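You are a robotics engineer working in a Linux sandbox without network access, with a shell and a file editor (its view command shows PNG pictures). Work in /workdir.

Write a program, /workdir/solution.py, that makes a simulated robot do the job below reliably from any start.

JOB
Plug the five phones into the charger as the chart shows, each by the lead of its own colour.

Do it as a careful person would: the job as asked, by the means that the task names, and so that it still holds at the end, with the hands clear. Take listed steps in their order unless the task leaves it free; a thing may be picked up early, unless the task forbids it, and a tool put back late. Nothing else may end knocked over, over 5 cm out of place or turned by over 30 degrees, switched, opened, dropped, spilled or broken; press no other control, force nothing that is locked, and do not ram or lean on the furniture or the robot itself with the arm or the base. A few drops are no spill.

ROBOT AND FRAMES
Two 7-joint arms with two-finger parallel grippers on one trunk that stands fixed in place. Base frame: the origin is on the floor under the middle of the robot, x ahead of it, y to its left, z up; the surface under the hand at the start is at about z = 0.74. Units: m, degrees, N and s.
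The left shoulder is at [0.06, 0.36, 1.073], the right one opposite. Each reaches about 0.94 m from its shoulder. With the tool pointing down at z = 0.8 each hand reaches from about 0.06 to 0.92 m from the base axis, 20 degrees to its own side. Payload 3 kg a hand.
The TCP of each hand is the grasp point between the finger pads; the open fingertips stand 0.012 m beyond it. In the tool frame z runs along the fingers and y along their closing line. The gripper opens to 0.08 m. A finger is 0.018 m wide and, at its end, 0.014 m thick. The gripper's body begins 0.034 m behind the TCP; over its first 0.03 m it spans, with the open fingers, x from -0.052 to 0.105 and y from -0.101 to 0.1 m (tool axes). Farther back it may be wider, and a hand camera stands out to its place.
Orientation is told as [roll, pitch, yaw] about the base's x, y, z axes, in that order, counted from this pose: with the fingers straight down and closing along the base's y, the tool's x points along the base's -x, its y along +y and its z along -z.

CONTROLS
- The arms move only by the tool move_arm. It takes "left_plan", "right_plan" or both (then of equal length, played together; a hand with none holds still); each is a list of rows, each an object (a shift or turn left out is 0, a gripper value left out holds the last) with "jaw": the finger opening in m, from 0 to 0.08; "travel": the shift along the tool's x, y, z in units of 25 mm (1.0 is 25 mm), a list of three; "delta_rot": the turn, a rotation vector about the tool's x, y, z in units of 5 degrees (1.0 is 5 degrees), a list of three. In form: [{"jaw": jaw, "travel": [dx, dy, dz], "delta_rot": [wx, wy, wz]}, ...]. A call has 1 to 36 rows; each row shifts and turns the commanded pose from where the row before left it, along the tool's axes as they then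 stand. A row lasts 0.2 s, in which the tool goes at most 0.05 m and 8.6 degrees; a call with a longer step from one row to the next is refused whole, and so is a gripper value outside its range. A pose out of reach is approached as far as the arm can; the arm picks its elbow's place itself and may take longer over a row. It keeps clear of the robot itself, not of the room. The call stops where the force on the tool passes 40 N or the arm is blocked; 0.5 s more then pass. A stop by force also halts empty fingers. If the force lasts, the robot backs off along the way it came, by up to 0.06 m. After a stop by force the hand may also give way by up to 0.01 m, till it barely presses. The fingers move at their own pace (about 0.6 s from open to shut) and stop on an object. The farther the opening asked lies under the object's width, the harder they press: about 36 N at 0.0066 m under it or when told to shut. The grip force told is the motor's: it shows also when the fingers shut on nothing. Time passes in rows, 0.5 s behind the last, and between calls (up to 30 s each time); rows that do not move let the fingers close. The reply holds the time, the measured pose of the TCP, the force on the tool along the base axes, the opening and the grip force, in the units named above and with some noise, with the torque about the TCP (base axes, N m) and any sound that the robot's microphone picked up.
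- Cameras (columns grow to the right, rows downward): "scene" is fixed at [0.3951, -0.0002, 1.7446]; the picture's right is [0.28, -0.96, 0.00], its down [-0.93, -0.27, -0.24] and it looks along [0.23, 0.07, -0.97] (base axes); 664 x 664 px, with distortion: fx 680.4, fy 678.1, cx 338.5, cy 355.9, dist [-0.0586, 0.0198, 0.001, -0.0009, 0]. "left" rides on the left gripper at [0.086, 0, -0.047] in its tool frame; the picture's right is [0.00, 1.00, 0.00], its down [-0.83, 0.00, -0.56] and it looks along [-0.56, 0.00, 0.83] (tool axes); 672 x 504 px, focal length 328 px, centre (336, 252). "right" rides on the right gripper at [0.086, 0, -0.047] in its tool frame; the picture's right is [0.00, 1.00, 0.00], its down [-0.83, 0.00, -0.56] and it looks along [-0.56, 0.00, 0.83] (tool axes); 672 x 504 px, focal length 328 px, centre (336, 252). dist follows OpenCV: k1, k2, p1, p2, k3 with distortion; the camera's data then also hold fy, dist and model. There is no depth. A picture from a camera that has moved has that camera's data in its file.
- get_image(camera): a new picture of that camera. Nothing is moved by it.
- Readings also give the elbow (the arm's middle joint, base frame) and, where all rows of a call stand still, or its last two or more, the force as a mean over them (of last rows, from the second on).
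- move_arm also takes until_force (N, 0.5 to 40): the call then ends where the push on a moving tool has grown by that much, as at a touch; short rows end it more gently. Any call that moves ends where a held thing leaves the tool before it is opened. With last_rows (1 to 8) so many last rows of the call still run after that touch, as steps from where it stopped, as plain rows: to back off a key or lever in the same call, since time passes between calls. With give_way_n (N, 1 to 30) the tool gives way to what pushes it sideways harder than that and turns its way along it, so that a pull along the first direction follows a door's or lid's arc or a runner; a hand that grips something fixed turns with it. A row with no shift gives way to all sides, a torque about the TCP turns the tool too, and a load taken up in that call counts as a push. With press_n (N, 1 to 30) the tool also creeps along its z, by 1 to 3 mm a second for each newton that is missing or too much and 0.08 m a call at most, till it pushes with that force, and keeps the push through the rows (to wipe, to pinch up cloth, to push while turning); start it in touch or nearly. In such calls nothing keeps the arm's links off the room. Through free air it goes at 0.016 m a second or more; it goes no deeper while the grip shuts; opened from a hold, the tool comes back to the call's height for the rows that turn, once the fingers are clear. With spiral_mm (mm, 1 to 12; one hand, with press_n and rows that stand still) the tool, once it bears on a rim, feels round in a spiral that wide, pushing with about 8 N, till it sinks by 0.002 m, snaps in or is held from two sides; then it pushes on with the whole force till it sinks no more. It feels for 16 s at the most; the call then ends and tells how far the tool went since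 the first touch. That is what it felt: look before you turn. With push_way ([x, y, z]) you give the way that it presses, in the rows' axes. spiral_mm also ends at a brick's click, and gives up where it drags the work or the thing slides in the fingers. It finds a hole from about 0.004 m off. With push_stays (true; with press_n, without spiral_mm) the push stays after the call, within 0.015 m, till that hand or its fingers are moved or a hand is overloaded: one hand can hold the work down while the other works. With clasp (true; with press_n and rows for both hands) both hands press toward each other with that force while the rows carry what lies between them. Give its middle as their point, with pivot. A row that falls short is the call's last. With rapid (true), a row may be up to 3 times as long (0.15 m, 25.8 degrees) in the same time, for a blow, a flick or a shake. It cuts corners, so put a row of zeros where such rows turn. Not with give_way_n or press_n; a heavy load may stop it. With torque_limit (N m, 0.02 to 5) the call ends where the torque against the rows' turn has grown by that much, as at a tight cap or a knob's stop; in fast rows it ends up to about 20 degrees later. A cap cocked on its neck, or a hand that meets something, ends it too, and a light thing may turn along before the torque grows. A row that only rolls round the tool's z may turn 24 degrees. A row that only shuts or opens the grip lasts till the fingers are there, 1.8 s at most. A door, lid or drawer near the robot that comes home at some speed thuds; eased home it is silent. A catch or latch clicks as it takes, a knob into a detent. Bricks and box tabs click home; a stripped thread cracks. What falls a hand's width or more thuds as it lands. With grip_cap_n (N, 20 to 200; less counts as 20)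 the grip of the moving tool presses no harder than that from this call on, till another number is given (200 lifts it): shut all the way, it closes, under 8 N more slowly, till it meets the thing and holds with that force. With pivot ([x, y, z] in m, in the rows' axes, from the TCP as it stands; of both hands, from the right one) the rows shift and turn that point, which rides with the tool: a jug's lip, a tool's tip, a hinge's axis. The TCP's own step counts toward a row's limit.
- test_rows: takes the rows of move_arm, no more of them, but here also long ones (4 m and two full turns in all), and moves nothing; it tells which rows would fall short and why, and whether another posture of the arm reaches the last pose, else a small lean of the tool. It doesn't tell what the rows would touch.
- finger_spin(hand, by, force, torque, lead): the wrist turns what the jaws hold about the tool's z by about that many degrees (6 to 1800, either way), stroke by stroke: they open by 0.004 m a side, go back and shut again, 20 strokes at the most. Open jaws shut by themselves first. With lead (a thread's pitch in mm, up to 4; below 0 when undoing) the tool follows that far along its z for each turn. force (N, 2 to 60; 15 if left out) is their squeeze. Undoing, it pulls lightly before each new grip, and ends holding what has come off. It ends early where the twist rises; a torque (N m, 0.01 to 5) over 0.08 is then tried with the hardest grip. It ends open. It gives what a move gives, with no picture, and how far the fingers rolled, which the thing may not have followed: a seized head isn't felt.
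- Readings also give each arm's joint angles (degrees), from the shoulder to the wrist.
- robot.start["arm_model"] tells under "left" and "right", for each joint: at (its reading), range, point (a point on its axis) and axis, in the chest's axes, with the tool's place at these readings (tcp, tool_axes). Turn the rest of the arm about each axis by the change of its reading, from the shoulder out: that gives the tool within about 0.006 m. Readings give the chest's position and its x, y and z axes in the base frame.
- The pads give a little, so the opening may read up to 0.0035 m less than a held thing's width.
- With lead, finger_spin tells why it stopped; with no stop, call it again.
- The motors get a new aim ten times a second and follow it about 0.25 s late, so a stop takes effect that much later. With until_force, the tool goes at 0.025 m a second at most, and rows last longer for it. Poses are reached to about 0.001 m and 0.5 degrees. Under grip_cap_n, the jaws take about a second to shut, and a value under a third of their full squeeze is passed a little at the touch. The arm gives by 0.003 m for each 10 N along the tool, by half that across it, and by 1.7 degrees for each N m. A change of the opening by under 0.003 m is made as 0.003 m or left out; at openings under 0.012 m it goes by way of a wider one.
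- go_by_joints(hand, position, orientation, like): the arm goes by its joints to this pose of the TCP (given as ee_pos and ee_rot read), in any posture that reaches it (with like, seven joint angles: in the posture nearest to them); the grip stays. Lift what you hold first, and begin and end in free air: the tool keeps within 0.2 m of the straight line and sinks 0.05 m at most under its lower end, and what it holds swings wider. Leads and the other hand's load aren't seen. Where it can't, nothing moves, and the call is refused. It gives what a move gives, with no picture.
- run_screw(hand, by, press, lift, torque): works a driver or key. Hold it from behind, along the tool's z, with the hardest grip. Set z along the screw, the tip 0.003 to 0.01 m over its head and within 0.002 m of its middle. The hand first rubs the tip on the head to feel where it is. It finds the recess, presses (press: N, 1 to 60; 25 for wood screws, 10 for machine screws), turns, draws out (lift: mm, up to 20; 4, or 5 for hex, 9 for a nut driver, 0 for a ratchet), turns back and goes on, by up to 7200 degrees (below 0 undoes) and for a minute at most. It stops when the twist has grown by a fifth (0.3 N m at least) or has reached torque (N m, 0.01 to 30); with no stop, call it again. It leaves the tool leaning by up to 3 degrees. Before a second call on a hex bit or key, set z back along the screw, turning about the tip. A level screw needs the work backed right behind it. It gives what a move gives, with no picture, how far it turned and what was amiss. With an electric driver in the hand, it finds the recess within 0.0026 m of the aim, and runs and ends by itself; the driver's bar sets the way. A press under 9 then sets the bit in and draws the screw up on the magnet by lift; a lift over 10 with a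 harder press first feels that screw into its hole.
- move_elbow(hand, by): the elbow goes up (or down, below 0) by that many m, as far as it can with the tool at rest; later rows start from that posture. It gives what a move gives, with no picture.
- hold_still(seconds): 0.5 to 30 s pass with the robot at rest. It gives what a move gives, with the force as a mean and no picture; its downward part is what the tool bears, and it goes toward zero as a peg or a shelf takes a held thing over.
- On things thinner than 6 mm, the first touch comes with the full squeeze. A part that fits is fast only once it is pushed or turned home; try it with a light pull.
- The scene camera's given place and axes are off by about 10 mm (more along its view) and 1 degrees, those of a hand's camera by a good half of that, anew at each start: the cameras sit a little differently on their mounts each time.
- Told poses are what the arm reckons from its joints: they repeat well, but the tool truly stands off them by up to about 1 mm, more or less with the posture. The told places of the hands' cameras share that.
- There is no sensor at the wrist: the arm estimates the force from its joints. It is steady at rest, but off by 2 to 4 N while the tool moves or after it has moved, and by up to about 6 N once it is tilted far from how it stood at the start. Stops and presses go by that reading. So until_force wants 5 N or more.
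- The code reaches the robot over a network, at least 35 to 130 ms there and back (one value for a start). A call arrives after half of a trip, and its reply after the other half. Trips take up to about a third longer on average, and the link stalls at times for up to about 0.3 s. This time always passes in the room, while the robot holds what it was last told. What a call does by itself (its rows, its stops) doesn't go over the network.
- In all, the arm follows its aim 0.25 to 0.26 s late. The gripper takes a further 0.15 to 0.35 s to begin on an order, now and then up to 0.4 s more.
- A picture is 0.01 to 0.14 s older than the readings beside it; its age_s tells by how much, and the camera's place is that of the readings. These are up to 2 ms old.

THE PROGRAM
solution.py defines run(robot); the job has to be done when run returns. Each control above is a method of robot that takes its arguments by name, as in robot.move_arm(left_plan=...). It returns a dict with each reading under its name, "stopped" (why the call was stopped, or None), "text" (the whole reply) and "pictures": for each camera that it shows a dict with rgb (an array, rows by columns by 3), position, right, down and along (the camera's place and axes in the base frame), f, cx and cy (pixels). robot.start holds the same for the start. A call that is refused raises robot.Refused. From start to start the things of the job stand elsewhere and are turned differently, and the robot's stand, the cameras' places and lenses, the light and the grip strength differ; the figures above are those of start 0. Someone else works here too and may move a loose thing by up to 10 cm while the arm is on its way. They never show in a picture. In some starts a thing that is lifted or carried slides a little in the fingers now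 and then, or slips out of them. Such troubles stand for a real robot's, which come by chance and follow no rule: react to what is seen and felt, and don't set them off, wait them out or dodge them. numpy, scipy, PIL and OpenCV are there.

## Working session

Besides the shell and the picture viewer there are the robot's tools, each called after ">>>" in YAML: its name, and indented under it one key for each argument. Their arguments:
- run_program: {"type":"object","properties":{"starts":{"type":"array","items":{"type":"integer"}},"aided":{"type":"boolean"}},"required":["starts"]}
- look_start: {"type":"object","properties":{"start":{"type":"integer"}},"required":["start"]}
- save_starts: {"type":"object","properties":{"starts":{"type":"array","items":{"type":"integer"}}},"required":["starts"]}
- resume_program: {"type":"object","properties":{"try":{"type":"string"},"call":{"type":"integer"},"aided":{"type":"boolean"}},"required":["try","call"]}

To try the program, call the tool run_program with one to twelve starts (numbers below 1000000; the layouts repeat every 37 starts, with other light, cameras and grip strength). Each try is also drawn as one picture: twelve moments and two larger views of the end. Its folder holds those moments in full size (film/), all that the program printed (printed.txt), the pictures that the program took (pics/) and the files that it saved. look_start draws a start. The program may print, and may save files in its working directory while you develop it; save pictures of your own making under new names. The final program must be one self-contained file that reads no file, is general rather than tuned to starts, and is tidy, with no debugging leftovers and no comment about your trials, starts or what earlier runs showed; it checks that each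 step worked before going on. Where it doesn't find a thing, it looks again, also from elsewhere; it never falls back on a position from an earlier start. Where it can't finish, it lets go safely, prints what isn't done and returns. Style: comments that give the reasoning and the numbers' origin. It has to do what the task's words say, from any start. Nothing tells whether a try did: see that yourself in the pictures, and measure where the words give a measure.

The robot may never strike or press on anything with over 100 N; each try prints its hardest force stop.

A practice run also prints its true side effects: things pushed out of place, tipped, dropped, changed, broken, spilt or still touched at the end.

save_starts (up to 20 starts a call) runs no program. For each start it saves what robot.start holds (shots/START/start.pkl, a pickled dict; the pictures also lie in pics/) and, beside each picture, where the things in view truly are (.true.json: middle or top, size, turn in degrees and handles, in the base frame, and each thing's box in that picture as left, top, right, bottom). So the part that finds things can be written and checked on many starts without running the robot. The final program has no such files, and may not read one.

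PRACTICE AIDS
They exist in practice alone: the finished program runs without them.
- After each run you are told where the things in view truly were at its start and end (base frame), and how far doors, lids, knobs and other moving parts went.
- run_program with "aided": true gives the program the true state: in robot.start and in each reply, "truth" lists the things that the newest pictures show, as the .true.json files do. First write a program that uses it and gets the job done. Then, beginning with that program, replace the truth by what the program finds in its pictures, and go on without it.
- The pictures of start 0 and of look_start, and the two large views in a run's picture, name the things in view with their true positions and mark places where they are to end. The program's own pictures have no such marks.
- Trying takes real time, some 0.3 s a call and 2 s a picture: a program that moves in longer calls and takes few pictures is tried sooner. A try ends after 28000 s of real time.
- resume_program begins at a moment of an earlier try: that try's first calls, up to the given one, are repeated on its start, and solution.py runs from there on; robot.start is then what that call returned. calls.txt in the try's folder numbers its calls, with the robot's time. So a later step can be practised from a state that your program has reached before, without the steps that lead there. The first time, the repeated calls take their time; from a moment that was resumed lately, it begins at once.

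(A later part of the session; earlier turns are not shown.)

```bash
cd /workdir; ls dev dev/src; cat dev/final.sh; cat dev/mk.sh; wc -l dev/src/*; cat dev/x30.py
```

```text
dev:
base.py
cal.pkl
crop.py
e1.py
e2.py
e3.py
e4.py
e5.py
e6.py
final.sh
final_v8.py
geo.py
lg.py
lib.py
mk.sh
mont.py
near.py
ps.py
sp.py
src
src_v2
src_v3
src_v4
src_v5
src_v6
src_v7
src_v8
t1.py
t10.py
t11.py
t12.py
t13.py
t14.py
t15.py
t16.py
t17.py
t18.py
t19.py
t2.py
t20.py
t21.py
t22.py
t23.py
t24.py
t3.py
t4.py
t5.py
t6.py
t7.py
t8.py
t9.py
x1.py
x2.py
x20.py
x21.py
x22.py
x23.py
x24.py
x25.py
x26.py
x27.py
x3.py
x30.py
x4.py
x5.py
xf.py
xh.py
z_dev.py
z_probe.py

dev/src:
a_head.py
b_cam.py
c_pads.py
d_rack.py
e_chart.py
f_table.py
g_arm.py
h_setup.py
i_plan.py
j_job.py
#!/bin/bash
cd /workdir; cat dev/src/*.py | grep -vE '^\s*(log\(|snap\(self, views\)|finish\(job\))' > solution.py; python3 -m py_compile solution.py && wc -l solution.py
#!/bin/bash
cd /workdir; cat dev/src/*.py $@ > solution.py; python3 -m py_compile solution.py && wc -l solution.py
   28 dev/src/a_head.py
  106 dev/src/b_cam.py
   62 dev/src/c_pads.py
  121 dev/src/d_rack.py
   92 dev/src/e_chart.py
  245 dev/src/f_table.py
  113 dev/src/g_arm.py
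   69 dev/src/h_setup.py
  367 dev/src/i_plan.py
  408 dev/src/j_job.py
 1611 total

FOLDERS={'059_start245':[0]}
def T(arm,name):
    t=[t for t in arm.robot.get_image(camera=arm.hand).get('truth',[]) if t['name']==name]
    if not t: return None
    t=t[0]; return 'tilt %s yaw %s ft %s rel %s'%(t['tilt'],t['yaw'],np.round(1e3*(np.array(t['foot_top_z'])-0.74)),((arm.frame.local(t['centre'])-arm.tcp)/MM).round().tolist())
def run(robot):
    job=setup(robot); job.survey(*SURVEYS[0])
    key=('blue','large'); name='blue large plug'; plug=job.plugs[key]; socket=job.sockets[key]
    g=job.grasps(plug,job.table,job.arms).on_body(socket); arm=g.arm
    plug,table=job.look_closely(arm,plug,g.frame); shot(arm,'near'); print('table',T(arm,name))
    g=job.grasps(plug,table,[arm]).on_body(socket); print(g[2:])
    for top,bottom,jaw in ((6.5,4.4,16.5),(6.0,1.2,16.5),(6.0,1.2,15),(4.4,1.2,16)):
        tcp,axes=tool_pose(g.frame,g.pitch,top*MM)
        arm.move((tcp+0.03*UP,axes),jaw=g.opening,rest=2); arm.move((tcp,axes),step=0.003,until_force=12)
        print('==',top,bottom,jaw,rel(arm,tcp),T(arm,name))
        arm.grip(jaw*MM); print(' light',arm.gap,arm.reply[arm.hand+'_grasp_force'],T(arm,name)); shot(arm,'light%s_%s'%(top,jaw))
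        st=arm.shift((bottom-top)*MM*UP,step=0.001,until_force=18); print(' down',rel(arm,tcp),F(arm),bool(st),arm.gap,arm.reply[arm.hand+'_grasp_force'],T(arm,name))
        arm.grip(0); print(' shut',arm.gap,T(arm,name)); shot(arm,'shut%s_%s'%(top,jaw))
        arm.shift([0,0,0],jaw=g.opening,rest=5); print(' open',T(arm,name)); arm.shift(0.03*UP,step=0.005)
```

```bash
cd /workdir; cat dev/src/j_job.py
```

```text
# ---------------------------------------------------------------- the job

# Moves with one plug. Each crossing in a braid of cords takes up to three to undo, and
# the last six are kept for laying the plug straight and putting it in.
MAX_TRIES = 24
# A socket takes the tongue from 1.5 mm and 5 degrees off. These aims are tried in turn (degrees
# nose up, mm left, mm up). A plug whose sleeve lay on a cord is held 6 degrees nose down;
# sideways the fingers centre it, so its height is the next thing in doubt.
SEARCH = ((0, 0, 0), (6, 0, 1), (0, 0, 2), (0, 0, -2), (0, 1.5, 0), (0, -1.5, 0))
# Where the hands look at the table from (x, y of the left and right one, z, pitch): first
# from over the leads, and if that shows nothing to do, from elsewhere.
SURVEYS = ((-0.14, 0.20, -0.13, 0.22, 14), (-0.20, 0.30, -0.22, 0.24, 14), (-0.12, 0.13, -0.17, 0.17, 5))
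# A move: a plug, a grasp on it, whether it is to go in now, and the exposure of places for it.
Move = namedtuple("Move", "plug grasp due exposure")


def at_socket(socket, tip, pitch):
    """The pose in which the held plug's tip, given in the tool's axes, is at the socket's mouth."""
    axes = tool_axes(0, pitch, 0)
    return SOCKETS[socket] - axes @ tip, axes


def holds(grasp):
    """Whether the opening fits what is meant to be held. The pads give by 1 to 3 mm;
    a wider gap has another cord in it."""
    # Fingers that come from the front may push the plug back, and get its tongue, 5 mm narrower.
    narrowest = grasp.width - (5 * MM if grasp.run_in else 0)
    return narrowest - 3.3 * MM < grasp.arm.gap < grasp.width - 0.2 * MM


def sits_level(grasp, tip):
    """Whether a large plug that is held before the charger still sits in the fingers as it
    was taken. Its front edge then shows within 1 mm of its place; a turn of 5 degrees in
    the fingers shifts it by 1.7 mm."""
    arm, shape = grasp.arm, SHAPES["large"]
    view = View(arm.picture(), arm.mount)
    edge = arm.tcp + arm.axes @ (tip + [-shape.tongue, 0, shape.height / 2] @ tool_axes(0, grasp.pitch, 0))
    around = grid([0.0], np.arange(-5, 5.1, 0.5), np.arange(-2, 2.1, 0.25))[0] * MM
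    light = np.median(lookup(view.rgb.max(axis=2).astype(np.float32), view.project(edge + around)), axis=0)
    # Even in the hand's shadow a plug is one and a half times as bright as the black charger.
    return light[:5].min() > 1.4 * light[10:].min()


class Job:
    """The work on the ten plugs, one move at a time, each after a new look at the table."""

    def __init__(self, arms, sockets):
        self.arms, self.sockets = arms, sockets
        self.mates = {socket: sockets[colour, "small" if kind == "large" else "large"]
                      for (colour, kind), socket in sockets.items()}
        self.seated = set()
        self.tries = dict.fromkeys(self.mates, 0)
        self.failures = dict.fromkeys(self.mates, 0)
        self.tried = []
        self.held = None
        self.table = None
        self.plugs = {}

    def left_over(self):
        return ", ".join(" ".join(key) for key, socket in self.sockets.items() if socket not in self.seated)

    def clear_for(self, arm):
        for other in self.arms:
            if other is not arm:
                other.park()

    # ------------------------------------------------------------ looking

    def loose_kinds(self, colour):
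        return [kind for kind in SHAPES if self.sockets[colour, kind] not in self.seated]

    def survey(self, x, left, right, z, pitch):
        """Look at the whole table with both hands; note which plugs are in and where the rest lie."""
        # The hand that is at work gets out of the way first.
        views = [arm.look_from([x, left if arm.side > 0 else right, z], tool_axes(pitch=pitch), OPEN)
                 for arm in sorted(self.arms, key=lambda arm: arm.parked)]
        for (colour, kind), socket in self.sockets.items():
            if socket in self.seated and is_plugged(views, socket, colour, kind) is False:
                log("not plugged", colour, kind)
                print(f"The {kind} {colour} plug has come out again.")
                self.seated.remove(socket)
        self.table = TableMap(views, self.seated, (-0.33, -0.42), (0.0, 0.50), MM)
        self.plugs = {}
        for colour in COLOURS:
            wanted = self.loose_kinds(colour)
            for plug in self.table.plugs(colour, wanted) if wanted else []:
                if plug.score > 0.5 and wanted:
                    # From this far the size may be mistaken; the near look settles it.
                    kind = plug.kind if plug.kind in wanted else wanted[0]
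                    wanted.remove(kind)
                    self.plugs[colour, kind] = plug._replace(kind=kind)
            if len(wanted) == 1:
                self.find_by_cord(colour, wanted[0])
        snap(self, views)

    def find_by_cord(self, colour, kind):
        """Note where the cord of a hidden plug ends."""
        found = [plug for plug in self.plugs.values() if plug.colour == colour]
        # A seated end's cord hangs in the air, so a slanting view shifts it sideways.
        lane = SOCKETS[self.mates[self.sockets[colour, kind]], 1] + np.arange(-25, 26, 2) * MM
        starts = [sleeve(found[0])] if found else [Frame([-0.02, y, 0]) for y in lane]
        plug = self.table.far_end(colour, kind, starts)
        if plug:
            self.plugs[colour, kind] = plug

    def look_closely(self, arm, plug, around):
        """The plug and the table round it from 0.18 m above."""
        yaw = np.clip(around.yaw, -45, 45)
        centre = (plug.frame.origin + around.origin) / 2
        spot, half = Frame(centre, yaw), 0.10 + np.abs(plug.frame.origin - centre)[:2]
        for ahead, height, pitch in ((0.04, 0.115, 15), (0.0, 0.14, 5)):
            # Where the arm cannot get over the plug, the camera has to look farther ahead.
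            while pitch > -10 and arm.spare_reach(spot.world([ahead, 0, height]),
                                                  tool_axes(0, pitch, yaw)) < 0.01:
                pitch, ahead = pitch - 5, ahead - 0.008
            view = arm.look_from(spot.world([ahead, 0, height]), tool_axes(0, pitch, yaw), OPEN)
            table = TableMap([view], self.seated, centre[:2] - half, centre[:2] + half, MM / 2)
            for near in table.plugs(plug.colour, self.loose_kinds(plug.colour)):
                log("  near", near.kind, near.frame.origin[:2], near.frame.yaw, near.score, "pitch", pitch)
                if (distance(near.frame, plug.frame) < 0.025
                        and near.score > np.clip(plug.score - 0.05, 0.6, 0.75)):
                    return near, table
        # Its cord may be seen all the same.
        return plug._replace(score=0.0), table

    # ------------------------------------------------------------ choosing

    def grasps(self, plug, table, arms):
        others = [other for other in self.plugs.values() if distance(other.frame, plug.frame) > 8 * MM]
        mate = self.mates[self.sockets[plug.colour, plug.kind]]
        return Grasps(arms, table, plug, mate, others, self.seated, self.tried)

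    def choose(self):
        """The best next move, or None if there is none."""
        loose = {self.sockets[key]: plug for key, plug in self.plugs.items()}
        order = Order({socket: plug.frame.origin for socket, plug in loose.items()}, self.mates)
        seated = frozenset(self.seated)
        grasps = {socket: self.grasps(plug, self.table, self.arms) for socket, plug in loose.items()}
        # A twist is undone first of all, by laying the upper plug across the other.
        for socket, plug in loose.items():
            grasp = grasps[socket].to_untwist()
            if grasp and self.tries[socket] < MAX_TRIES - 6:
                return Move(plug, grasp, False, functools.partial(off_goal, grasps[socket].untwisted))
        at_rack = {socket: cornered(plug.frame.origin) for socket, plug in loose.items()}
        moves = []
        for socket, plug in loose.items():
            # A plug that two moves have not brought to safety is left, unless it is at the rack.
            threatened = [other for other, hazard in order.threatened(socket, seated).items()
                          if hazard > 0.55 and self.tries[other] < 2 + 5 * at_rack[other]]
            direct = grasps[socket].to_insert(socket)
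            # Either this plug goes in or is laid better, or one that is in its way is taken away.
            if direct:
                harm = sum(1.5 + 3 * at_rack[other] for other in threatened)
                offers = [(socket, direct, harm, True)]
                offers += [(other, grasps[other].to_move, 0.1, False) for other in threatened]
            else:
                offers = [(socket, grasps[socket].to_move, 0.0, not threatened)]
                offers += [(other, grasps[other].to_move, 0.6, False) for other in loose
                           if other != socket and distance(loose[other].frame, plug.frame) < 0.04]
            for own, grasp, cost, due in offers:
                if grasp and self.tries[own] < MAX_TRIES:
                    cost += order.cost(socket, seated) + grasp.cost + 0.2 * self.tries[own]
                    exposure = functools.partial(order.exposure, own, socket, seated)
                    moves.append((cost, Move(loose[own], grasp, due, exposure)))
        return min(moves, key=lambda entry: entry[0])[1] if moves else None

    # ------------------------------------------------------------ handling

    def take(self, grasp, flatten):
        """Pinch the thing, and with flatten press it level on the table; True if the opening
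        then tells that the fingers hold it."""
        arm = grasp.arm
        tcp, axes = tool_pose(grasp.frame, grasp.pitch, grasp.height)
        run_in = grasp.run_in * grasp.frame.axes[:, 0]
        arm.move((tcp + run_in + CARRY * UP, axes), jaw=grasp.opening, rest=2)
        stopped = arm.move((tcp + run_in + 12 * MM * UP, axes), step=0.005, until_force=12)
        stopped = stopped or arm.move((tcp + run_in, axes), step=0.002, until_force=12)
        log("  down", (arm.tcp - tcp) / MM, stopped and "TOUCH")
        # On a cord the fingers stop 4 mm up, and still get hold of a plug's upper half.
        if stopped and grasp.height + arm.tcp[2] - tcp[2] > HIGH + MM:
            return False
        if grasp.run_in:
            arm.shift(-run_in, step=0.003, until_force=8)
        self.held = grasp
        arm.grip(0.0)
        log("  gap", arm.gap)
        if flatten and grasp.height == HIGH and holds(grasp):
            arm.play([{}] * 10, press_n=12)
            log("  levelled", (arm.tcp - tcp) / MM, arm.gap)
        return holds(grasp)

    def let_go(self, arm, aside=0.0, room=ROOM):
        """Open the fingers by no more than is needed, and draw them straight up."""
        arm.shift([0, aside, 0], jaw=arm.gap + room, rest=5)
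        self.held = None
        arm.shift(15 * MM * UP, step=0.003, rest=0)
        arm.move((np.r_[arm.tcp[:2], 0.1], arm.axes), step=0.02, rest=0)

    def lift(self, plug, grasp):
        """Raise what is held, drawing it back from the rack and from under any cord on its tongue."""
        arm = grasp.arm
        if grasp.width == CORD:
            return arm.shift(DRAG * UP, step=0.006, rest=0)
        nose = outline(plug)[:, 0].max()
        back = Frame([min(0.0, -0.03 - nose), 0, 0], grasp.heading).world([-0.008, 0, 0])
        tcp = arm.tcp + back
        return arm.move((tcp + 0.3 * CARRY * UP, arm.axes), (tcp + (CARRY - grasp.height) * UP, arm.axes),
                        step=0.012, rest=0)

    def carry_aside(self, plug, grasp, exposure):
        """Bring the lifted plug over a place where it is easy to take, or else back over its own."""
        arm, socket = grasp.arm, self.sockets[plug.colour, plug.kind]
        goal = free_spot(self.arms, self.table, plug, grasp, socket, self.mates[socket],
                         self.seated, exposure) or grasp.frame
        log("  put down at", goal.origin[:2], goal.yaw)
        tcp, axes = tool_pose(goal, grasp.pitch, grasp.height + MM)
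        # A free lead follows with hardly any force; 12 N is well above the reading's error of
        # 2 to 6 N, and tells that the cord has snagged or come taut.
        arm.move((np.r_[tcp[:2], arm.tcp[2]], axes), step=0.012, until_force=12)
        log("  carried", (arm.tcp - tcp)[:2] / MM, arm.reply["stopped"])

    def set_down(self, grasp):
        """Lower what is held, wherever the hand is, and let go of it."""
        arm = grasp.arm
        if holds(grasp):
            height = tool_pose(grasp.frame, grasp.pitch, grasp.height + MM)[0][2]
            arm.move((np.r_[arm.tcp[:2], height], arm.axes), step=0.004, until_force=8)
        self.let_go(arm)

    def approach(self, arm, touch, axes, offsets):
        """Bring the tongue to 4 mm before the socket. The hand goes in a little to one
        side, lest a finger catch on the back of a neighbour."""
        for offset in offsets:
            near = touch + np.array([-4, offset, 0]) * MM
            if arm.place(near - [0.01, 0, 0], axes, step=0.005):
                return False
            # Stopped this near, it is the tongue that has touched.
            if not arm.move((near, axes), step=0.002, until_force=8) or arm.tcp[0] > touch[0] - 6 * MM:
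                return True
            log("  caught", (arm.tcp - touch) / MM)
        return False

    def fit_to_push(self, grasp, socket, tip):
        """Whether the plug is still held, and level: pushed askew against the charger, it would
        tip over in the fingers and kink its cord. As the light may be at fault, every fourth
        try with a plug does without the picture."""
        if socket < PORTS and self.failures[socket] % 4 < 3 and not sits_level(grasp, tip):
            log("  VETO")
            return False
        return holds(grasp)

    def push_home(self, grasp, socket, tip, away):
        """Push straight till the plug snaps in; if it stands on the rim, aim a little otherwise."""
        arm = grasp.arm
        for tilt, y, z in SEARCH:
            touch, axes = at_socket(socket, tip, grasp.pitch - tilt)
            aim = touch + np.array([0, y + 0.7 * away, z]) * MM
            arm.move((aim - [4 * MM, 0, 0], axes), step=0.001, rest=2)
            if not self.fit_to_push(grasp, socket, tip):
                break
            # The catch takes 16 N, and a finger may rub on a neighbour. The arm gives 1 mm for
            # 4.5 N and stops late, which even at this pace adds 6 N to the limit.
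            arm.move((aim + [0.019, 0, 0], axes), step=0.001, rest=0, until_force=25)
            log("  pushed", tilt, y, z, (arm.tcp - touch) / MM, arm.heard("snap"))
            if arm.heard("snap") and not arm.heard("pop"):
                return True
            # A tongue is 9 mm long at most; gone farther without a snap, the plug has slid in the fingers.
            slid = arm.tcp[0] - touch[0] > 10 * MM
            arm.move((np.r_[aim[0] - 4 * MM, arm.tcp[1:]], axes), step=0.003)
            if slid:
                break
        return False

    def insert(self, plug, grasp, tip):
        """Carry the lifted plug to its socket and push it home; True if it snapped in.
        tip is the end of its tongue in the tool's axes."""
        arm, socket = grasp.arm, self.sockets[plug.colour, plug.kind]
        touch, axes = at_socket(socket, tip, grasp.pitch)
        above = np.array([touch[0] - 0.014, touch[1], max(arm.tcp[2], touch[2] + 0.015)])
        beside = neighbours(socket, self.seated)
        away = sum(other - socket for other in beside)
        if arm.move((above, axes), step=0.02):
            return False
        offsets = [3 * away, 5 * away] if away else [0, 1, -1] if beside else [0]
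        if self.approach(arm, touch, axes, offsets) and self.push_home(grasp, socket, tip, away):
            self.seated.add(socket)
            self.let_go(arm, MM * away, 3 * MM if beside else ROOM)
            return True
        arm.move((np.r_[above[0], arm.tcp[1:]], arm.axes), (above, axes), step=0.005)
        return False

    def make_room(self, arm, socket):
        """Ease the neighbours of an empty port aside by 2 mm, with the backs of the
        fingers, so that the fingers can pass them with the plug."""
        tcp, axes = tool_pose(Frame([-0.027, SOCKETS[socket, 1], 0]), -10, PORT_Z - 5 * MM)
        arm.move((tcp + 0.04 * UP, axes), jaw=0.006, rest=4)
        if not arm.move((tcp, axes), step=0.003, until_force=8):
            arm.grip(0.022)
            log("  spread", arm.gap)
            arm.grip(0.012)
        arm.move((tcp + 0.06 * UP, axes), step=0.01, rest=0)

    def handle(self, plug, grasp, due, exposure):
        """One move: put the plug in if that is due and can be done, or else lay it elsewhere."""
        arm, socket = grasp.arm, self.sockets[plug.colour, plug.kind]
        self.tries[socket] += 1
        self.clear_for(arm)
        if neighbours(socket, self.seated):
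            due = due and grasp.width > CORD
            if due:
                self.make_room(arm, socket)
        near, table = self.look_closely(arm, plug, grasp.frame)
        if near.kind != plug.kind:
            # The near look is the better judge; but a large plug has to wait for its turn.
            socket, due = self.mates[socket], near.kind == "small"
        plug = near
        grasps = self.grasps(plug, table, [arm])
        direct = grasps.to_insert(socket) if due else None
        if not (direct or grasps.to_move):
            self.tried.append(grasp.frame.origin)
            return
        grasp = direct or grasps.to_move
        log("  grasp", bool(direct), grasp.frame.origin[:2], grasp.frame.yaw - plug.frame.yaw, grasp.pitch, grasp.height / MM, grasp.width, grasp.cost)
        self.tried.append(grasp.frame.origin)
        # A large plug that would not go in may have had its tail held up by a bent cord.
        # Nothing else is pressed on the table, as that can squeeze a plug out of the fingers.
        if not self.take(grasp, flatten=direct and socket < PORTS and self.failures[socket]):
            print(f"The fingers did not get hold of the {plug.kind} {plug.colour} plug.")
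            self.let_go(arm)
            return
        # The fingers have centred the plug; along and in height it is where it lay.
        shape = SHAPES[plug.kind]
        middle = plug.frame.origin + shape.height / 2 * UP
        tongue = (shape.length / 2 + shape.tongue) * grasp.frame.axes[:, 0]
        tip = (middle + tongue - arm.tcp) @ arm.axes * [1, 0, 1]
        if not self.lift(plug, grasp):
            if direct:
                if self.insert(plug, grasp, tip):
                    return
                self.failures[socket] += 1
                print(f"The {plug.kind} {plug.colour} plug did not go in, and has to be taken anew.")
            if holds(grasp):
                self.carry_aside(plug, grasp, exposure)
        if not holds(grasp):
            print(f"The {plug.kind} {plug.colour} plug has slipped in the fingers, or out of them.")
        self.set_down(grasp)

    def press_home(self, socket):
        """Straighten a seated plug and press it in once more, since fingers and cords that
        passed it may have left it askew or 2 mm out. False if the fingers feel no plug."""
        # A phone's plug is pinched by its body. In the charger there is no room for that: the
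        # fingers close round the 6.5 mm sleeve, and press on the shoulders at half their height.
        x, opening, pinch = (-0.038, 0.022, 0.007) if socket < PORTS else (-0.018, 0.034, 0.0)
        tcp, axes = tool_pose(Frame([x, SOCKETS[socket, 1], 0]), -10, PORT_Z - 2.5 * MM)
        arm = max(self.arms, key=lambda arm: arm.spare_reach(tcp, axes))
        self.clear_for(arm)
        arm.move((tcp + 0.04 * UP, axes), jaw=opening, rest=3)
        if not arm.move((tcp, axes), step=0.004, until_force=8):
            arm.grip(pinch)
            if arm.gap > CORD:
                arm.move((tcp + [0.012, 0, 0], axes), step=0.001, rest=0, until_force=18)
                log("  pressed", socket, (arm.tcp - tcp) / MM, arm.heard("snap"))
        # The shoulders of a plug that is home stop the fingers after 6 mm.
        felt = arm.gap > CORD and arm.tcp[0] - tcp[0] < 9.5 * MM
        self.let_go(arm, room=4 * MM)
        return felt

    def work(self):
        """Go on until all plugs are in, have been pressed home, and are seen to be in."""
        misses, pressed = 0, False
        while misses < len(SURVEYS):
            self.survey(*SURVEYS[misses])
            if len(self.seated) < len(SOCKETS):
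                move = self.choose()
                misses, pressed = 0 if move else misses + 1, False
                if move:
                    log(move[0].colour, move[0].kind, move[0].frame.origin[:2], move[0].frame.yaw, move[1].arm.hand, move[2], move[1].width, move[1].cost)
                    self.handle(*move)
            elif pressed:
                return
            else:
                across = sorted(self.seated, key=lambda socket: SOCKETS[socket, 1])
                self.seated, pressed = set(filter(self.press_home, across)), True
        raise Unfinished("no loose plug can be seen and taken")


def run(robot):
    arms = [Arm(robot, hand) for hand in SIDE]
    job = None
    try:
        for arm in arms:
            arm.park()
        rack = locate_rack(arms)
        for arm in arms:
            calibrate_on_rack(arm, rack)
            arm.park()
        job = Job(arms, learn_sockets(arms))
        job.work()
        print("All five phones are plugged in as the chart shows.")
    except (Unfinished, robot.Refused) as trouble:
        print(f"Not done: {trouble}. Plugs that are not in: {job.left_over() if job else 'all'}.")
        if job and job.held:
            job.set_down(job.held)
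    for arm in arms:
        arm.park()
    finish(job)
```

```bash
cd /workdir; cp -r dev/src dev/src_v9; cat dev/xh.py dev/x25.py; cat dev/src/g_arm.py; tail -5 solution.py
```

```text
def restore(robot, folder, seated):
    st=pickle.load(open('/workdir/runs/%s/state.pkl'%folder,'rb'))
    arms=[Arm(robot,h) for h in SIDE] if 'arm_model' in robot.start else None
    if arms is None:
        s0=pickle.load(open('/workdir/shots/0/start.pkl','rb'))
        for k in ('arm_model','chest position','chest axes'): robot.start.setdefault(k,s0[k])
        arms=[Arm(robot,h) for h in SIDE]
    r=robot.hold_still(seconds=0.5)
    for a in arms:
        a.mount=st['mounts'][a.hand]; a.frame=Frame(*st['frames'][a.hand]); a.reply=r
    job=Job(arms,st['sockets']); job.seated=set(seated)
    return job
def shot(arm,name):
    v=View(arm.picture(),arm.mount); cv2.imwrite(name+'.png',v.rgb[...,::-1]); pickle.dump((v.picture,arm.mount),open(name+'.pkl','wb')); return v
def tru(arm,name):
    r=arm.robot.get_image(camera='scene')
    r2=arm.robot.get_image(camera=arm.hand)
    for t in r2.get('truth',[])+r.get('truth',[]):
        if t['name']==name: return {k:v for k,v in t.items() if k not in('name','box','size')}
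def force(arm):
    arm.reply=arm.robot.hold_still(seconds=0.6); return np.array(arm.reply[arm.hand+'_wrist_force'])
def pick(job,key,height=None):
    job.survey(*SURVEYS[0]); plug=job.plugs[key]; socket=job.sockets[key]
    g=job.grasps(plug,job.table,job.arms).on_body(socket); arm=g.arm
    plug,table=job.look_closely(arm,plug,g.frame)
    g=job.grasps(plug,table,[arm]).on_body(socket)
    if height: g=g._replace(height=height)
    print('take',job.take(g),g.pitch,g.height,arm.gap)
    held=(plug.frame.origin + SHAPES[plug.kind].height / 2 * UP - arm.tcp) @ arm.axes * [1, 0, 1]
    job.lift(plug,g)
    return arm,plug,g,held
def rel(arm,home): return np.round((arm.tcp-home)/MM,1).tolist()
def shove(arm,home,extra=14):
    x=arm.tcp[0]
    st=arm.move((np.r_[home[0]+extra*MM,arm.tcp[1:]],arm.axes),step=0.002,until_force=28,rest=0)
    print(' shove',rel(arm,home),np.round(arm.reply[arm.hand+'_wrist_force']),arm.heard('snap'),arm.heard('pop'),(st or '')[:60]); return arm.heard('snap')
def F(arm): return np.round(arm.reply[arm.hand+'_wrist_force']).astype(int).tolist()
import glob
def setup(robot):
    t=robot.start['clock']
    d='/workdir/runs/'+min(FOLDERS,key=lambda f:min(abs(t-x) for x in FOLDERS[f])); print(d,t)
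    L=[l for l in open(d+'/log.txt') if l.startswith('== survey') and int(l.split()[-1])<t+8]
    return restore(robot,d.split('/')[-1],eval(''.join(L[-1].split()[3:-2])))
def tilt_now(job,arm):
    t=[t for t in arm.robot.get_image(camera=arm.hand).get('truth',[]) if t['name']=='%s %s plug'%(job.cur.colour,job.cur.kind)]
    return t and (t[0]['tilt'],((arm.frame.local(t[0]['centre'])-arm.tcp)/MM).round().tolist())


# ---------------------------------------------------------------- the arms

OPEN = 0.08
WRIST_LENGTH = 0.207   # from the TCP back to the wrist's last bend
WRIST_REACH = 0.797    # farthest that point gets from the shoulder with the elbow still bent


class Arm:
    """One arm. Its poses are given in self.frame: at first the base frame, later the
    rack's frame as this arm and its camera reckon it."""

    def __init__(self, robot, hand):
        self.robot, self.hand, self.side = robot, hand, SIDE[hand]
        self.reply = start = robot.start
        self.shoulder = start["chest position"] + np.dot(start["arm_model"][hand]["point"][0],
                                                         start["chest axes"])
        self.last_joint = start["arm_model"][hand]["range"][-1]
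        self.frame = Frame([0, 0, 0])
        self.mount = np.zeros(6)
        self.pad_edges = None
        self.parked = False

    @property
    def tcp(self):
        return self.frame.local(self.reply[self.hand + "_ee_pos"])

    @property
    def axes(self):
        return self.frame.axes.T @ tool_axes(*self.reply[self.hand + "_ee_rot"])

    @property
    def gap(self):
        return self.reply[self.hand + "_finger_gap"]

    def heard(self, sound):
        return any("heard" in line and sound in line for line in self.reply["text"].splitlines())

    def spare_reach(self, tcp, axes):
        """How much farther than this pose the arm could stretch."""
        wrist = self.frame.world(tcp - WRIST_LENGTH * axes[:, 2])
        return WRIST_REACH - np.linalg.norm(wrist - self.shoulder)

    def can_turn(self, place, yaw):
        """Whether the last joint, which makes up for the arm's own bearing, allows this yaw."""
        joint = bearing(self.frame.world(place) - self.shoulder) - self.frame.yaw - yaw
        return self.last_joint[0] + 15 < joint < self.last_joint[1] - 15

    def play(self, rows, **options):
        """Play rows; returns why the arm stopped early, or None."""
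        self.parked = False
        for first in range(0, len(rows), 36):
            plan = {self.hand + "_plan": rows[first:first + 36]}
            self.reply = self.robot.move_arm(**plan, **options)
            if self.reply["stopped"]:
                break
        return self.reply["stopped"]

    def move(self, *poses, step=0.04, jaw=None, rest=1, **options):
        """Go through the poses (tcp, axes) in straight lines, starting from the measured one."""
        tcp, axes = self.tcp, self.axes
        rows = []
        for goal, goal_axes in poses:
            turn = Rotation.from_matrix(axes.T @ goal_axes).as_rotvec(degrees=True)
            count = int(max(np.linalg.norm(goal - tcp) / step, np.linalg.norm(turn) / 7.5)) + 1
            for i in range(count):
                now = axes @ Rotation.from_rotvec(turn * i / count, degrees=True).as_matrix()
                rows.append({"travel": ((goal - tcp) @ now / count / 0.025).tolist(),
                             "delta_rot": (turn / count / 5).tolist()})
            tcp, axes = goal, goal_axes
        if jaw is not None:
            rows[0]["jaw"] = float(jaw)
        return self.play(rows + [{}] * rest, **options)

    def shift(self, by, **options):
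        return self.move((self.tcp + by, self.axes), **options)

    def place(self, tcp, axes, **options):
        """Move to a pose, and correct what the arm falls short of it by over 0.5 mm."""
        for _ in range(3):
            stopped = self.move((tcp, axes), **options)
            if stopped or np.linalg.norm(self.tcp - tcp) < 0.5 * MM:
                break
        return stopped

    def grip(self, opening):
        """Set the opening. A jolt that stops the call halts the fingers too, so it is told again."""
        for _ in range(2):
            if not self.play([{"jaw": float(opening)}, {}, {}]):
                break

    def picture(self):
        picture = self.robot.get_image(camera=self.hand)["pictures"][self.hand]
        turned = {key: picture[key] @ self.frame.axes for key in ("right", "down", "along")}
        return dict(picture, position=self.frame.local(picture["position"]), **turned,
                    tcp=self.tcp, tool_axes=self.axes, gap=self.gap)

    def look_from(self, tcp, axes, jaw=None):
        """Take a picture from this pose, drawn toward the shoulder as far as the reach asks."""
        tcp = np.array(tcp, float)
        while self.spare_reach(tcp, axes) < 0.01:
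            tcp += 0.005 * unit((self.frame.local(self.shoulder) - tcp) * [1, 1, 0])
        self.move((tcp, axes), jaw=jaw, rest=2)
        return View(self.picture(), self.mount)

    def park(self):
        """Out of the other arm's way: high, and before its own shoulder."""
        if not self.parked:
            place = self.frame.local([0.45, 0.42 * self.side, TABLE_Z + 0.26])
            above = np.r_[self.tcp[:2], max(self.tcp[2], place[2] - 0.12)]
            self.move((above, self.axes), (place, self.frame.axes.T @ tool_axes()), rest=0)
            self.parked = True
        print('==',top,bottom,jaw,rel(arm,tcp),T(arm,name))
        arm.grip(jaw*MM); print(' light',arm.gap,arm.reply[arm.hand+'_grasp_force'],T(arm,name)); shot(arm,'light%s_%s'%(top,jaw))
        st=arm.shift((bottom-top)*MM*UP,step=0.001,until_force=18); print(' down',rel(arm,tcp),F(arm),bool(st),arm.gap,arm.reply[arm.hand+'_grasp_force'],T(arm,name))
        arm.grip(0); print(' shut',arm.gap,T(arm,name)); shot(arm,'shut%s_%s'%(top,jaw))
        arm.shift([0,0,0],jaw=g.opening,rest=5); print(' open',T(arm,name)); arm.shift(0.03*UP,step=0.005)
```

>>> resume_program:
  try: "059_start245"
  call: 288
  aided: true

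```text
start 245: the program ran to its end; ended at 606 s after 66 calls; force stops 1, the hardest at 40 N; side effects: none; picture: runs/060_start245/film.png
truly, at the start (base frame, m): red charging lead middle [0.44, 0.185, 0.742]; red small plug middle [0.573, 0.16, 0.744], turned -114.0 degrees; red large plug middle [0.547, 0.102, 0.744], turned -114.0 degrees; yellow charging lead middle [0.402, -0.032, 0.742]; yellow small plug middle [0.529, 0.017, 0.744], turned -83.0 degrees; yellow large plug middle [0.537, -0.047, 0.744], turned -83.0 degrees; green charging lead middle [0.53, -0.121, 0.743]; green small plug middle [0.619, -0.02, 0.744], turned -55.0 degrees; green large plug middle [0.657, -0.071, 0.744], turned -55.0 degrees; blue charging lead middle [0.5, -0.174, 0.743]; blue small plug middle [0.635, -0.181, 0.744], turned -79.0 degrees; blue large plug middle [0.623, -0.118, 0.745], turned -79.0 degrees; white charging lead middle [0.49, -0.422, 0.742]; white small plug middle [0.625, -0.403, 0.744], turned -68.0 degrees; white large plug middle [0.601, -0.344, 0.744], turned -68.0 degrees; boxed battery middle [0.599, 0.36, 0.748], turned -90.0 degrees
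truly, at the end (base frame, m): red charging lead middle [0.513, 0.195, 0.749]; red small plug middle [0.676, 0.157, 0.774], turned -90.0 degrees; red large plug middle [0.547, 0.101, 0.744], turned -112.0 degrees; yellow charging lead middle [0.557, -0.047, 0.756]; yellow small plug middle [0.676, 0.073, 0.774], turned -90.0 degrees; yellow large plug middle [0.676, -0.156, 0.774], turned -90.0 degrees; green charging lead middle [0.522, -0.048, 0.749]; green small plug middle [0.676, -0.011, 0.774], turned -90.0 degrees; green large plug middle [0.613, -0.151, 0.744], turned -108.0 degrees; blue charging lead middle [0.52, -0.212, 0.75]; blue small plug middle [0.676, -0.301, 0.774], turned -90.0 degrees; blue large plug middle [0.562, -0.147, 0.746], turned -97.0 degrees; white charging lead middle [0.552, -0.288, 0.757]; white small plug middle [0.676, -0.385, 0.774], turned -90.0 degrees; white large plug middle [0.676, -0.187, 0.774], turned -86.0 degrees; boxed battery middle [0.599, 0.36, 0.748], turned -90.0 degrees
truly, parts that move: brown box right front ear turns from 90 (shut) to 0 (open) degrees: -0 at the start, -0 to -0 on the way, -0 at the end
/workdir/runs/059_start245 541.6
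table tilt 73 yaw -106.0 ft [-3. 23.] rel [-32.0, 9.0, -104.0]
(-10, 0.0044, np.float64(-6.400000000000006), 0.017, 0.024, 0.3, np.float64(0.1796052631578947), 0.0)
== 6.5 4.4 16.5 [0.9, 0.7, 0.1] tilt 73 yaw -107.0 ft [-3. 22.] rel [16.0, -0.0, -10.0]
 light 0.0186 6.7 tilt 77 yaw -106.0 ft [-2. 22.] rel [15.0, -2.0, -10.0]
 down [0.4, 0.9, -1.3] [-2, 0, 4] False 0.0186 6.2 tilt 82 yaw -103.0 ft [-1. 20.] rel [16.0, -2.0, -9.0]
 shut 0.018 tilt 84 yaw -102.0 ft [-1. 20.] rel [16.0, -3.0, -8.0]
 open tilt 79 yaw -107.0 ft [-2. 22.] rel [17.0, -1.0, -8.0]
== 6.0 1.2 16.5 [0.1, 0.3, 0.9] tilt 90 yaw -92.0 ft [0. 9.] rel [22.0, 5.0, -16.0]
 light 0.0161 0.4 tilt 90 yaw -97.0 ft [0. 9.] rel [23.0, 1.0, -16.0]
 down [0.2, 0.7, 0.2] [0, 1, 15] False 0.0161 0.3 tilt 91 yaw -97.0 ft [0. 9.] rel [22.0, 1.0, -15.0]
 shut 0.0 tilt 90 yaw -105.0 ft [0. 9.] rel [24.0, -4.0, -15.0]
 open tilt 90 yaw -110.0 ft [ 0. 10.] rel [25.0, 5.0, -15.0]
== 6.0 1.2 15 [-0.4, -1.0, 0.9] tilt 95 yaw -91.0 ft [ 0. 18.] rel [30.0, 19.0, -11.0]
 light 0.0152 0.4 tilt 99 yaw -88.0 ft [ 0. 21.] rel [30.0, 15.0, -9.0]
 down [0.0, -0.3, -2.8] [0, -2, 7] False 0.0149 0.1 tilt 104 yaw -88.0 ft [ 0. 19.] rel [29.0, 17.0, -6.0]
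 shut 0.0 tilt 100 yaw -93.0 ft [ 0. 15.] rel [29.0, 7.0, -9.0]
 open tilt 99 yaw -95.0 ft [ 0. 15.] rel [31.0, 19.0, -9.0]
== 4.4 1.2 16 [-0.4, -0.0, -0.1] tilt 96 yaw -91.0 ft [ 0. 13.] rel [32.0, 20.0, -12.0]
 light 0.0161 0.4 tilt 97 yaw -88.0 ft [ 0. 14.] rel [32.0, 17.0, -11.0]
 down [-0.4, 0.3, -1.4] [0, -2, 6] False 0.0158 0.1 tilt 101 yaw -89.0 ft [ 0. 15.] rel [32.0, 18.0, -8.0]
 shut 0.0 tilt 101 yaw -91.0 ft [ 0. 15.] rel [31.0, 8.0, -8.0]
 open tilt 98 yaw -103.0 ft [ 0. 14.] rel [32.0, 15.0, -10.0]
```

```bash
cd /workdir; python3 dev/lg.py -q runs/059_start245 | tr '|' '\n' | cut -c1-170 | head -150; ls runs/059_start245 | head -80
```

```text
059_start245: rS 
 yS 
 wS 
 bS 
 #4 yL -144,107,-30 R WAIT MOVE p-10 ->-123,71,-25 [carried [ 0.83 -0.17] None] 
 gS 
 #6 bL -64,37,8 R WAIT MOVE p-10 high c0.3 ->-83,99,25 [carried [0.164 0.332] None] 
 wL 
 #8 yL -120,64,-64 R WAIT cord MOVE p-10 high c0.3 ->-145,-22,-25 [carried [ 0.082 -0.559] None] 
 #9 yL -148,-21,-41 R [spread 0.0214] D p-10 high OK11 
 #10 gL -28,81,39 R WAIT cord MOVEcord@-63,55 p-25 c0.6 gap1.9 ->-132,25,33 [carried [0.231 0.104] None] 
 #11 bL -90,118,42 R WAIT MOVE p-10 ->-163,-20,-2 [carried [-0.19   0.204] None] 
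 #12 bL -142,-9,-16 R [spread 0.022] D p-10 high c0.4 gap18.0 
 #13 bL -138,-4,-16 R [spread 0.0214] D p-10 high c1.2 gap18.0 
 #14 gL -64,19,-6 R cord MOVEcord@-225,64 p0 c1.3 gap2.2 ->-223,123,-42 [carried [-0.482 -0.163] None] 
 rL 
 #16 gL -101,21,-29 R [spread 0.0201] nearl0.73 MOVE p-10 high c1.7 ->-80,110,6 [carried [ 0.78 -0.07] None] 
 #17 bL -88,46,3 R WAIT MOVE p-10 high gap17.0 
 #18 bL -88,50,7 R WAIT MOVE p-10 high c0.4 gap17.7 
 #19 bL -89,50,8 R WAIT MOVE p-10 high c1.1 gap18.0 
 #20 bL -88,51,10 R WAIT MOVEcord@-117,55 p0 c1.8 gap3.1 ->-158,99,2 [carried [-0.155  0.264] None] 
 #21 gL -64,84,-1 R cord MOVEcord@-223,117 p0 c1.4 gap2.5 ->-224,147,-36 [carried [0.274 0.016] None] 
 #22 gL -78,86,1 R [spread 0.022] MOVE p-10 high c1.9 ->-113,31,-25 [carried [ 0.591 -0.377] None] 
 #23 gL -108,28,-28 R [spread 0.0214] D p-10 high OK11 
 #24 bL -124,108,59 R [spread 0.0214] nearl0.77 MOVE p-10 high c2.0 gap18.0 
 #25 bL -129,110,58 R [spread 0.022] nearl0.76 MOVE p-10 high c0.6 gap17.4 
 #26 bL -131,108,59 R [spread 0.0211] nearl0.78 MOVE p-10 high c2.1 gap8.4 
 #27 bL -126,117,68 R [spread 0.022] MOVE p-10 high c1.2 gap17.7 
 #28 bL -126,117,69 R [spread 0.022] MOVE p-10 high c2.2 gap18.0 
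 #29 bL -126,118,69 R [spread 0.0214] MOVE p-10 high c2.9 gap17.7 
 #30 bL -126,116,69 R cord nearl0.74 MOVEcord@-188,84 p0 c1.1 gap2.8 ->-153,18,87 [carried [-0.081  0.552] None] 
 #31 bL -129,109,90 R [spread 0.0217] MOVEcord@-176,61 p0 c0.9 gap2.8 ->-174,1,82 [carried [-0.248  0.533] None] [POP] [not plugged green large] 
 #32 gL -188,-44,-59 R [POP] [spread 0.0217] D p-10 high OK12 [not plugged yellow large] 
 #33 yL -20,-8,-27 L cord MOVEcord@-85,64 p0 c4.1 gap2.8 ->-134,121,-41 [carried [-0.585  0.032] None] 
 #34 yL -37,49,-14 R cord MOVEcord@-202,92 p0 c5.3 gap3.1 ->-199,167,-62 [carried [-0.61 -0.17] None] 
 #35 yL -44,49,-18 R cord MOVEcord@-218,142 p0 c2.1 gap2.5 ->-185,192,-37 [carried [0.292 0.365] None] 
 #36 yL -47,42,-27 R cord MOVEcord@-112,127 p0 c1.1 gap2.8 ->-186,139,-59 [carried [-0.359  0.487] None] 
 #37 yL -110,64,-17 R [spread 0.0201] MOVE p-10 high ->-113,41,-21 [carried [-0.259 -0.047] None] 
 #38 yL -112,38,-24 R cord MOVEcord@-149,66 p0 c0.7 gap2.5 ->-147,96,-64 [carried [-0.098  0.261] None] 
 #39 yL -114,62,-36 R cord MOVEcord@-136,77 p0 c0.6 gap2.2 ->-162,93,-42 [carried [0.348 0.305] None] 
 #40 yL -142,71,-50 R [spread 0.0201] D p-10 high OK13 
 #41 bL -147,161,110 R D p-10 high c0.2 [VETO] ->-108,-4,25 [carried [-0.51 -0.6 ] None] 
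 #42 bL -92,1,-39 R [spread 0.0217] nearl0.74 D p-10 high gap18.0 
 #43 bL -87,0,-40 R [spread 0.0223] nearl0.77 D p-10 high c0.3 gap18.0 
 #44 bL -87,0,-41 R [spread 0.0214] nearl0.77 D p-10 high c1.3 gap18.0 
 #45 bL -85,-1,-40 R [spread 0.022] nearl0.78 MOVE p-10 high c0.2 gap18.3 
 #46 bL -82,1,-42 R [spread 0.0211] nearl0.77 MOVEcord@-120,18 p0 c1.0 gap2.8 ->-110,62,68 [carried [-0.069  0.135] None] 
 #47 bL -76,38,-2 R cord nearl0.62 MOVEcord@-200,22 p0 c1.5 gap2.5 ->-202,-38,57 [carried [0.325 0.119] None] 
 #48 bL -86,35,7 R [spread 0.0217] nearl0.72 MOVE p-10 high c2.0 ->-133,0,1 [carried [-0.265  0.166] None] 
 #49 
 #50 
 #51
calls.txt
film
film.png
log.txt
map00.png
map01.png
map02.png
map03.png
map04.png
map05.png
map06.png
map07.png
map08.png
map09.png
map10.png
map11.png
map12.png
map13.png
map14.png
map15.png
map16.png
map17.png
map18.png
map19.png
map20.png
map21.png
map22.png
map23.png
map24.png
map25.png
map26.png
map27.png
map28.png
map29.png
map30.png
map31.png
map32.png
map33.png
map34.png
map35.png
map36.png
map37.png
map38.png
map39.png
map40.png
map41.png
map42.png
map43.png
map44.png
map45.png
map46.png
map47.png
map48.png
map49.png
map50.png
map51.png
pics
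printed.txt
solution.py
state.pkl
```

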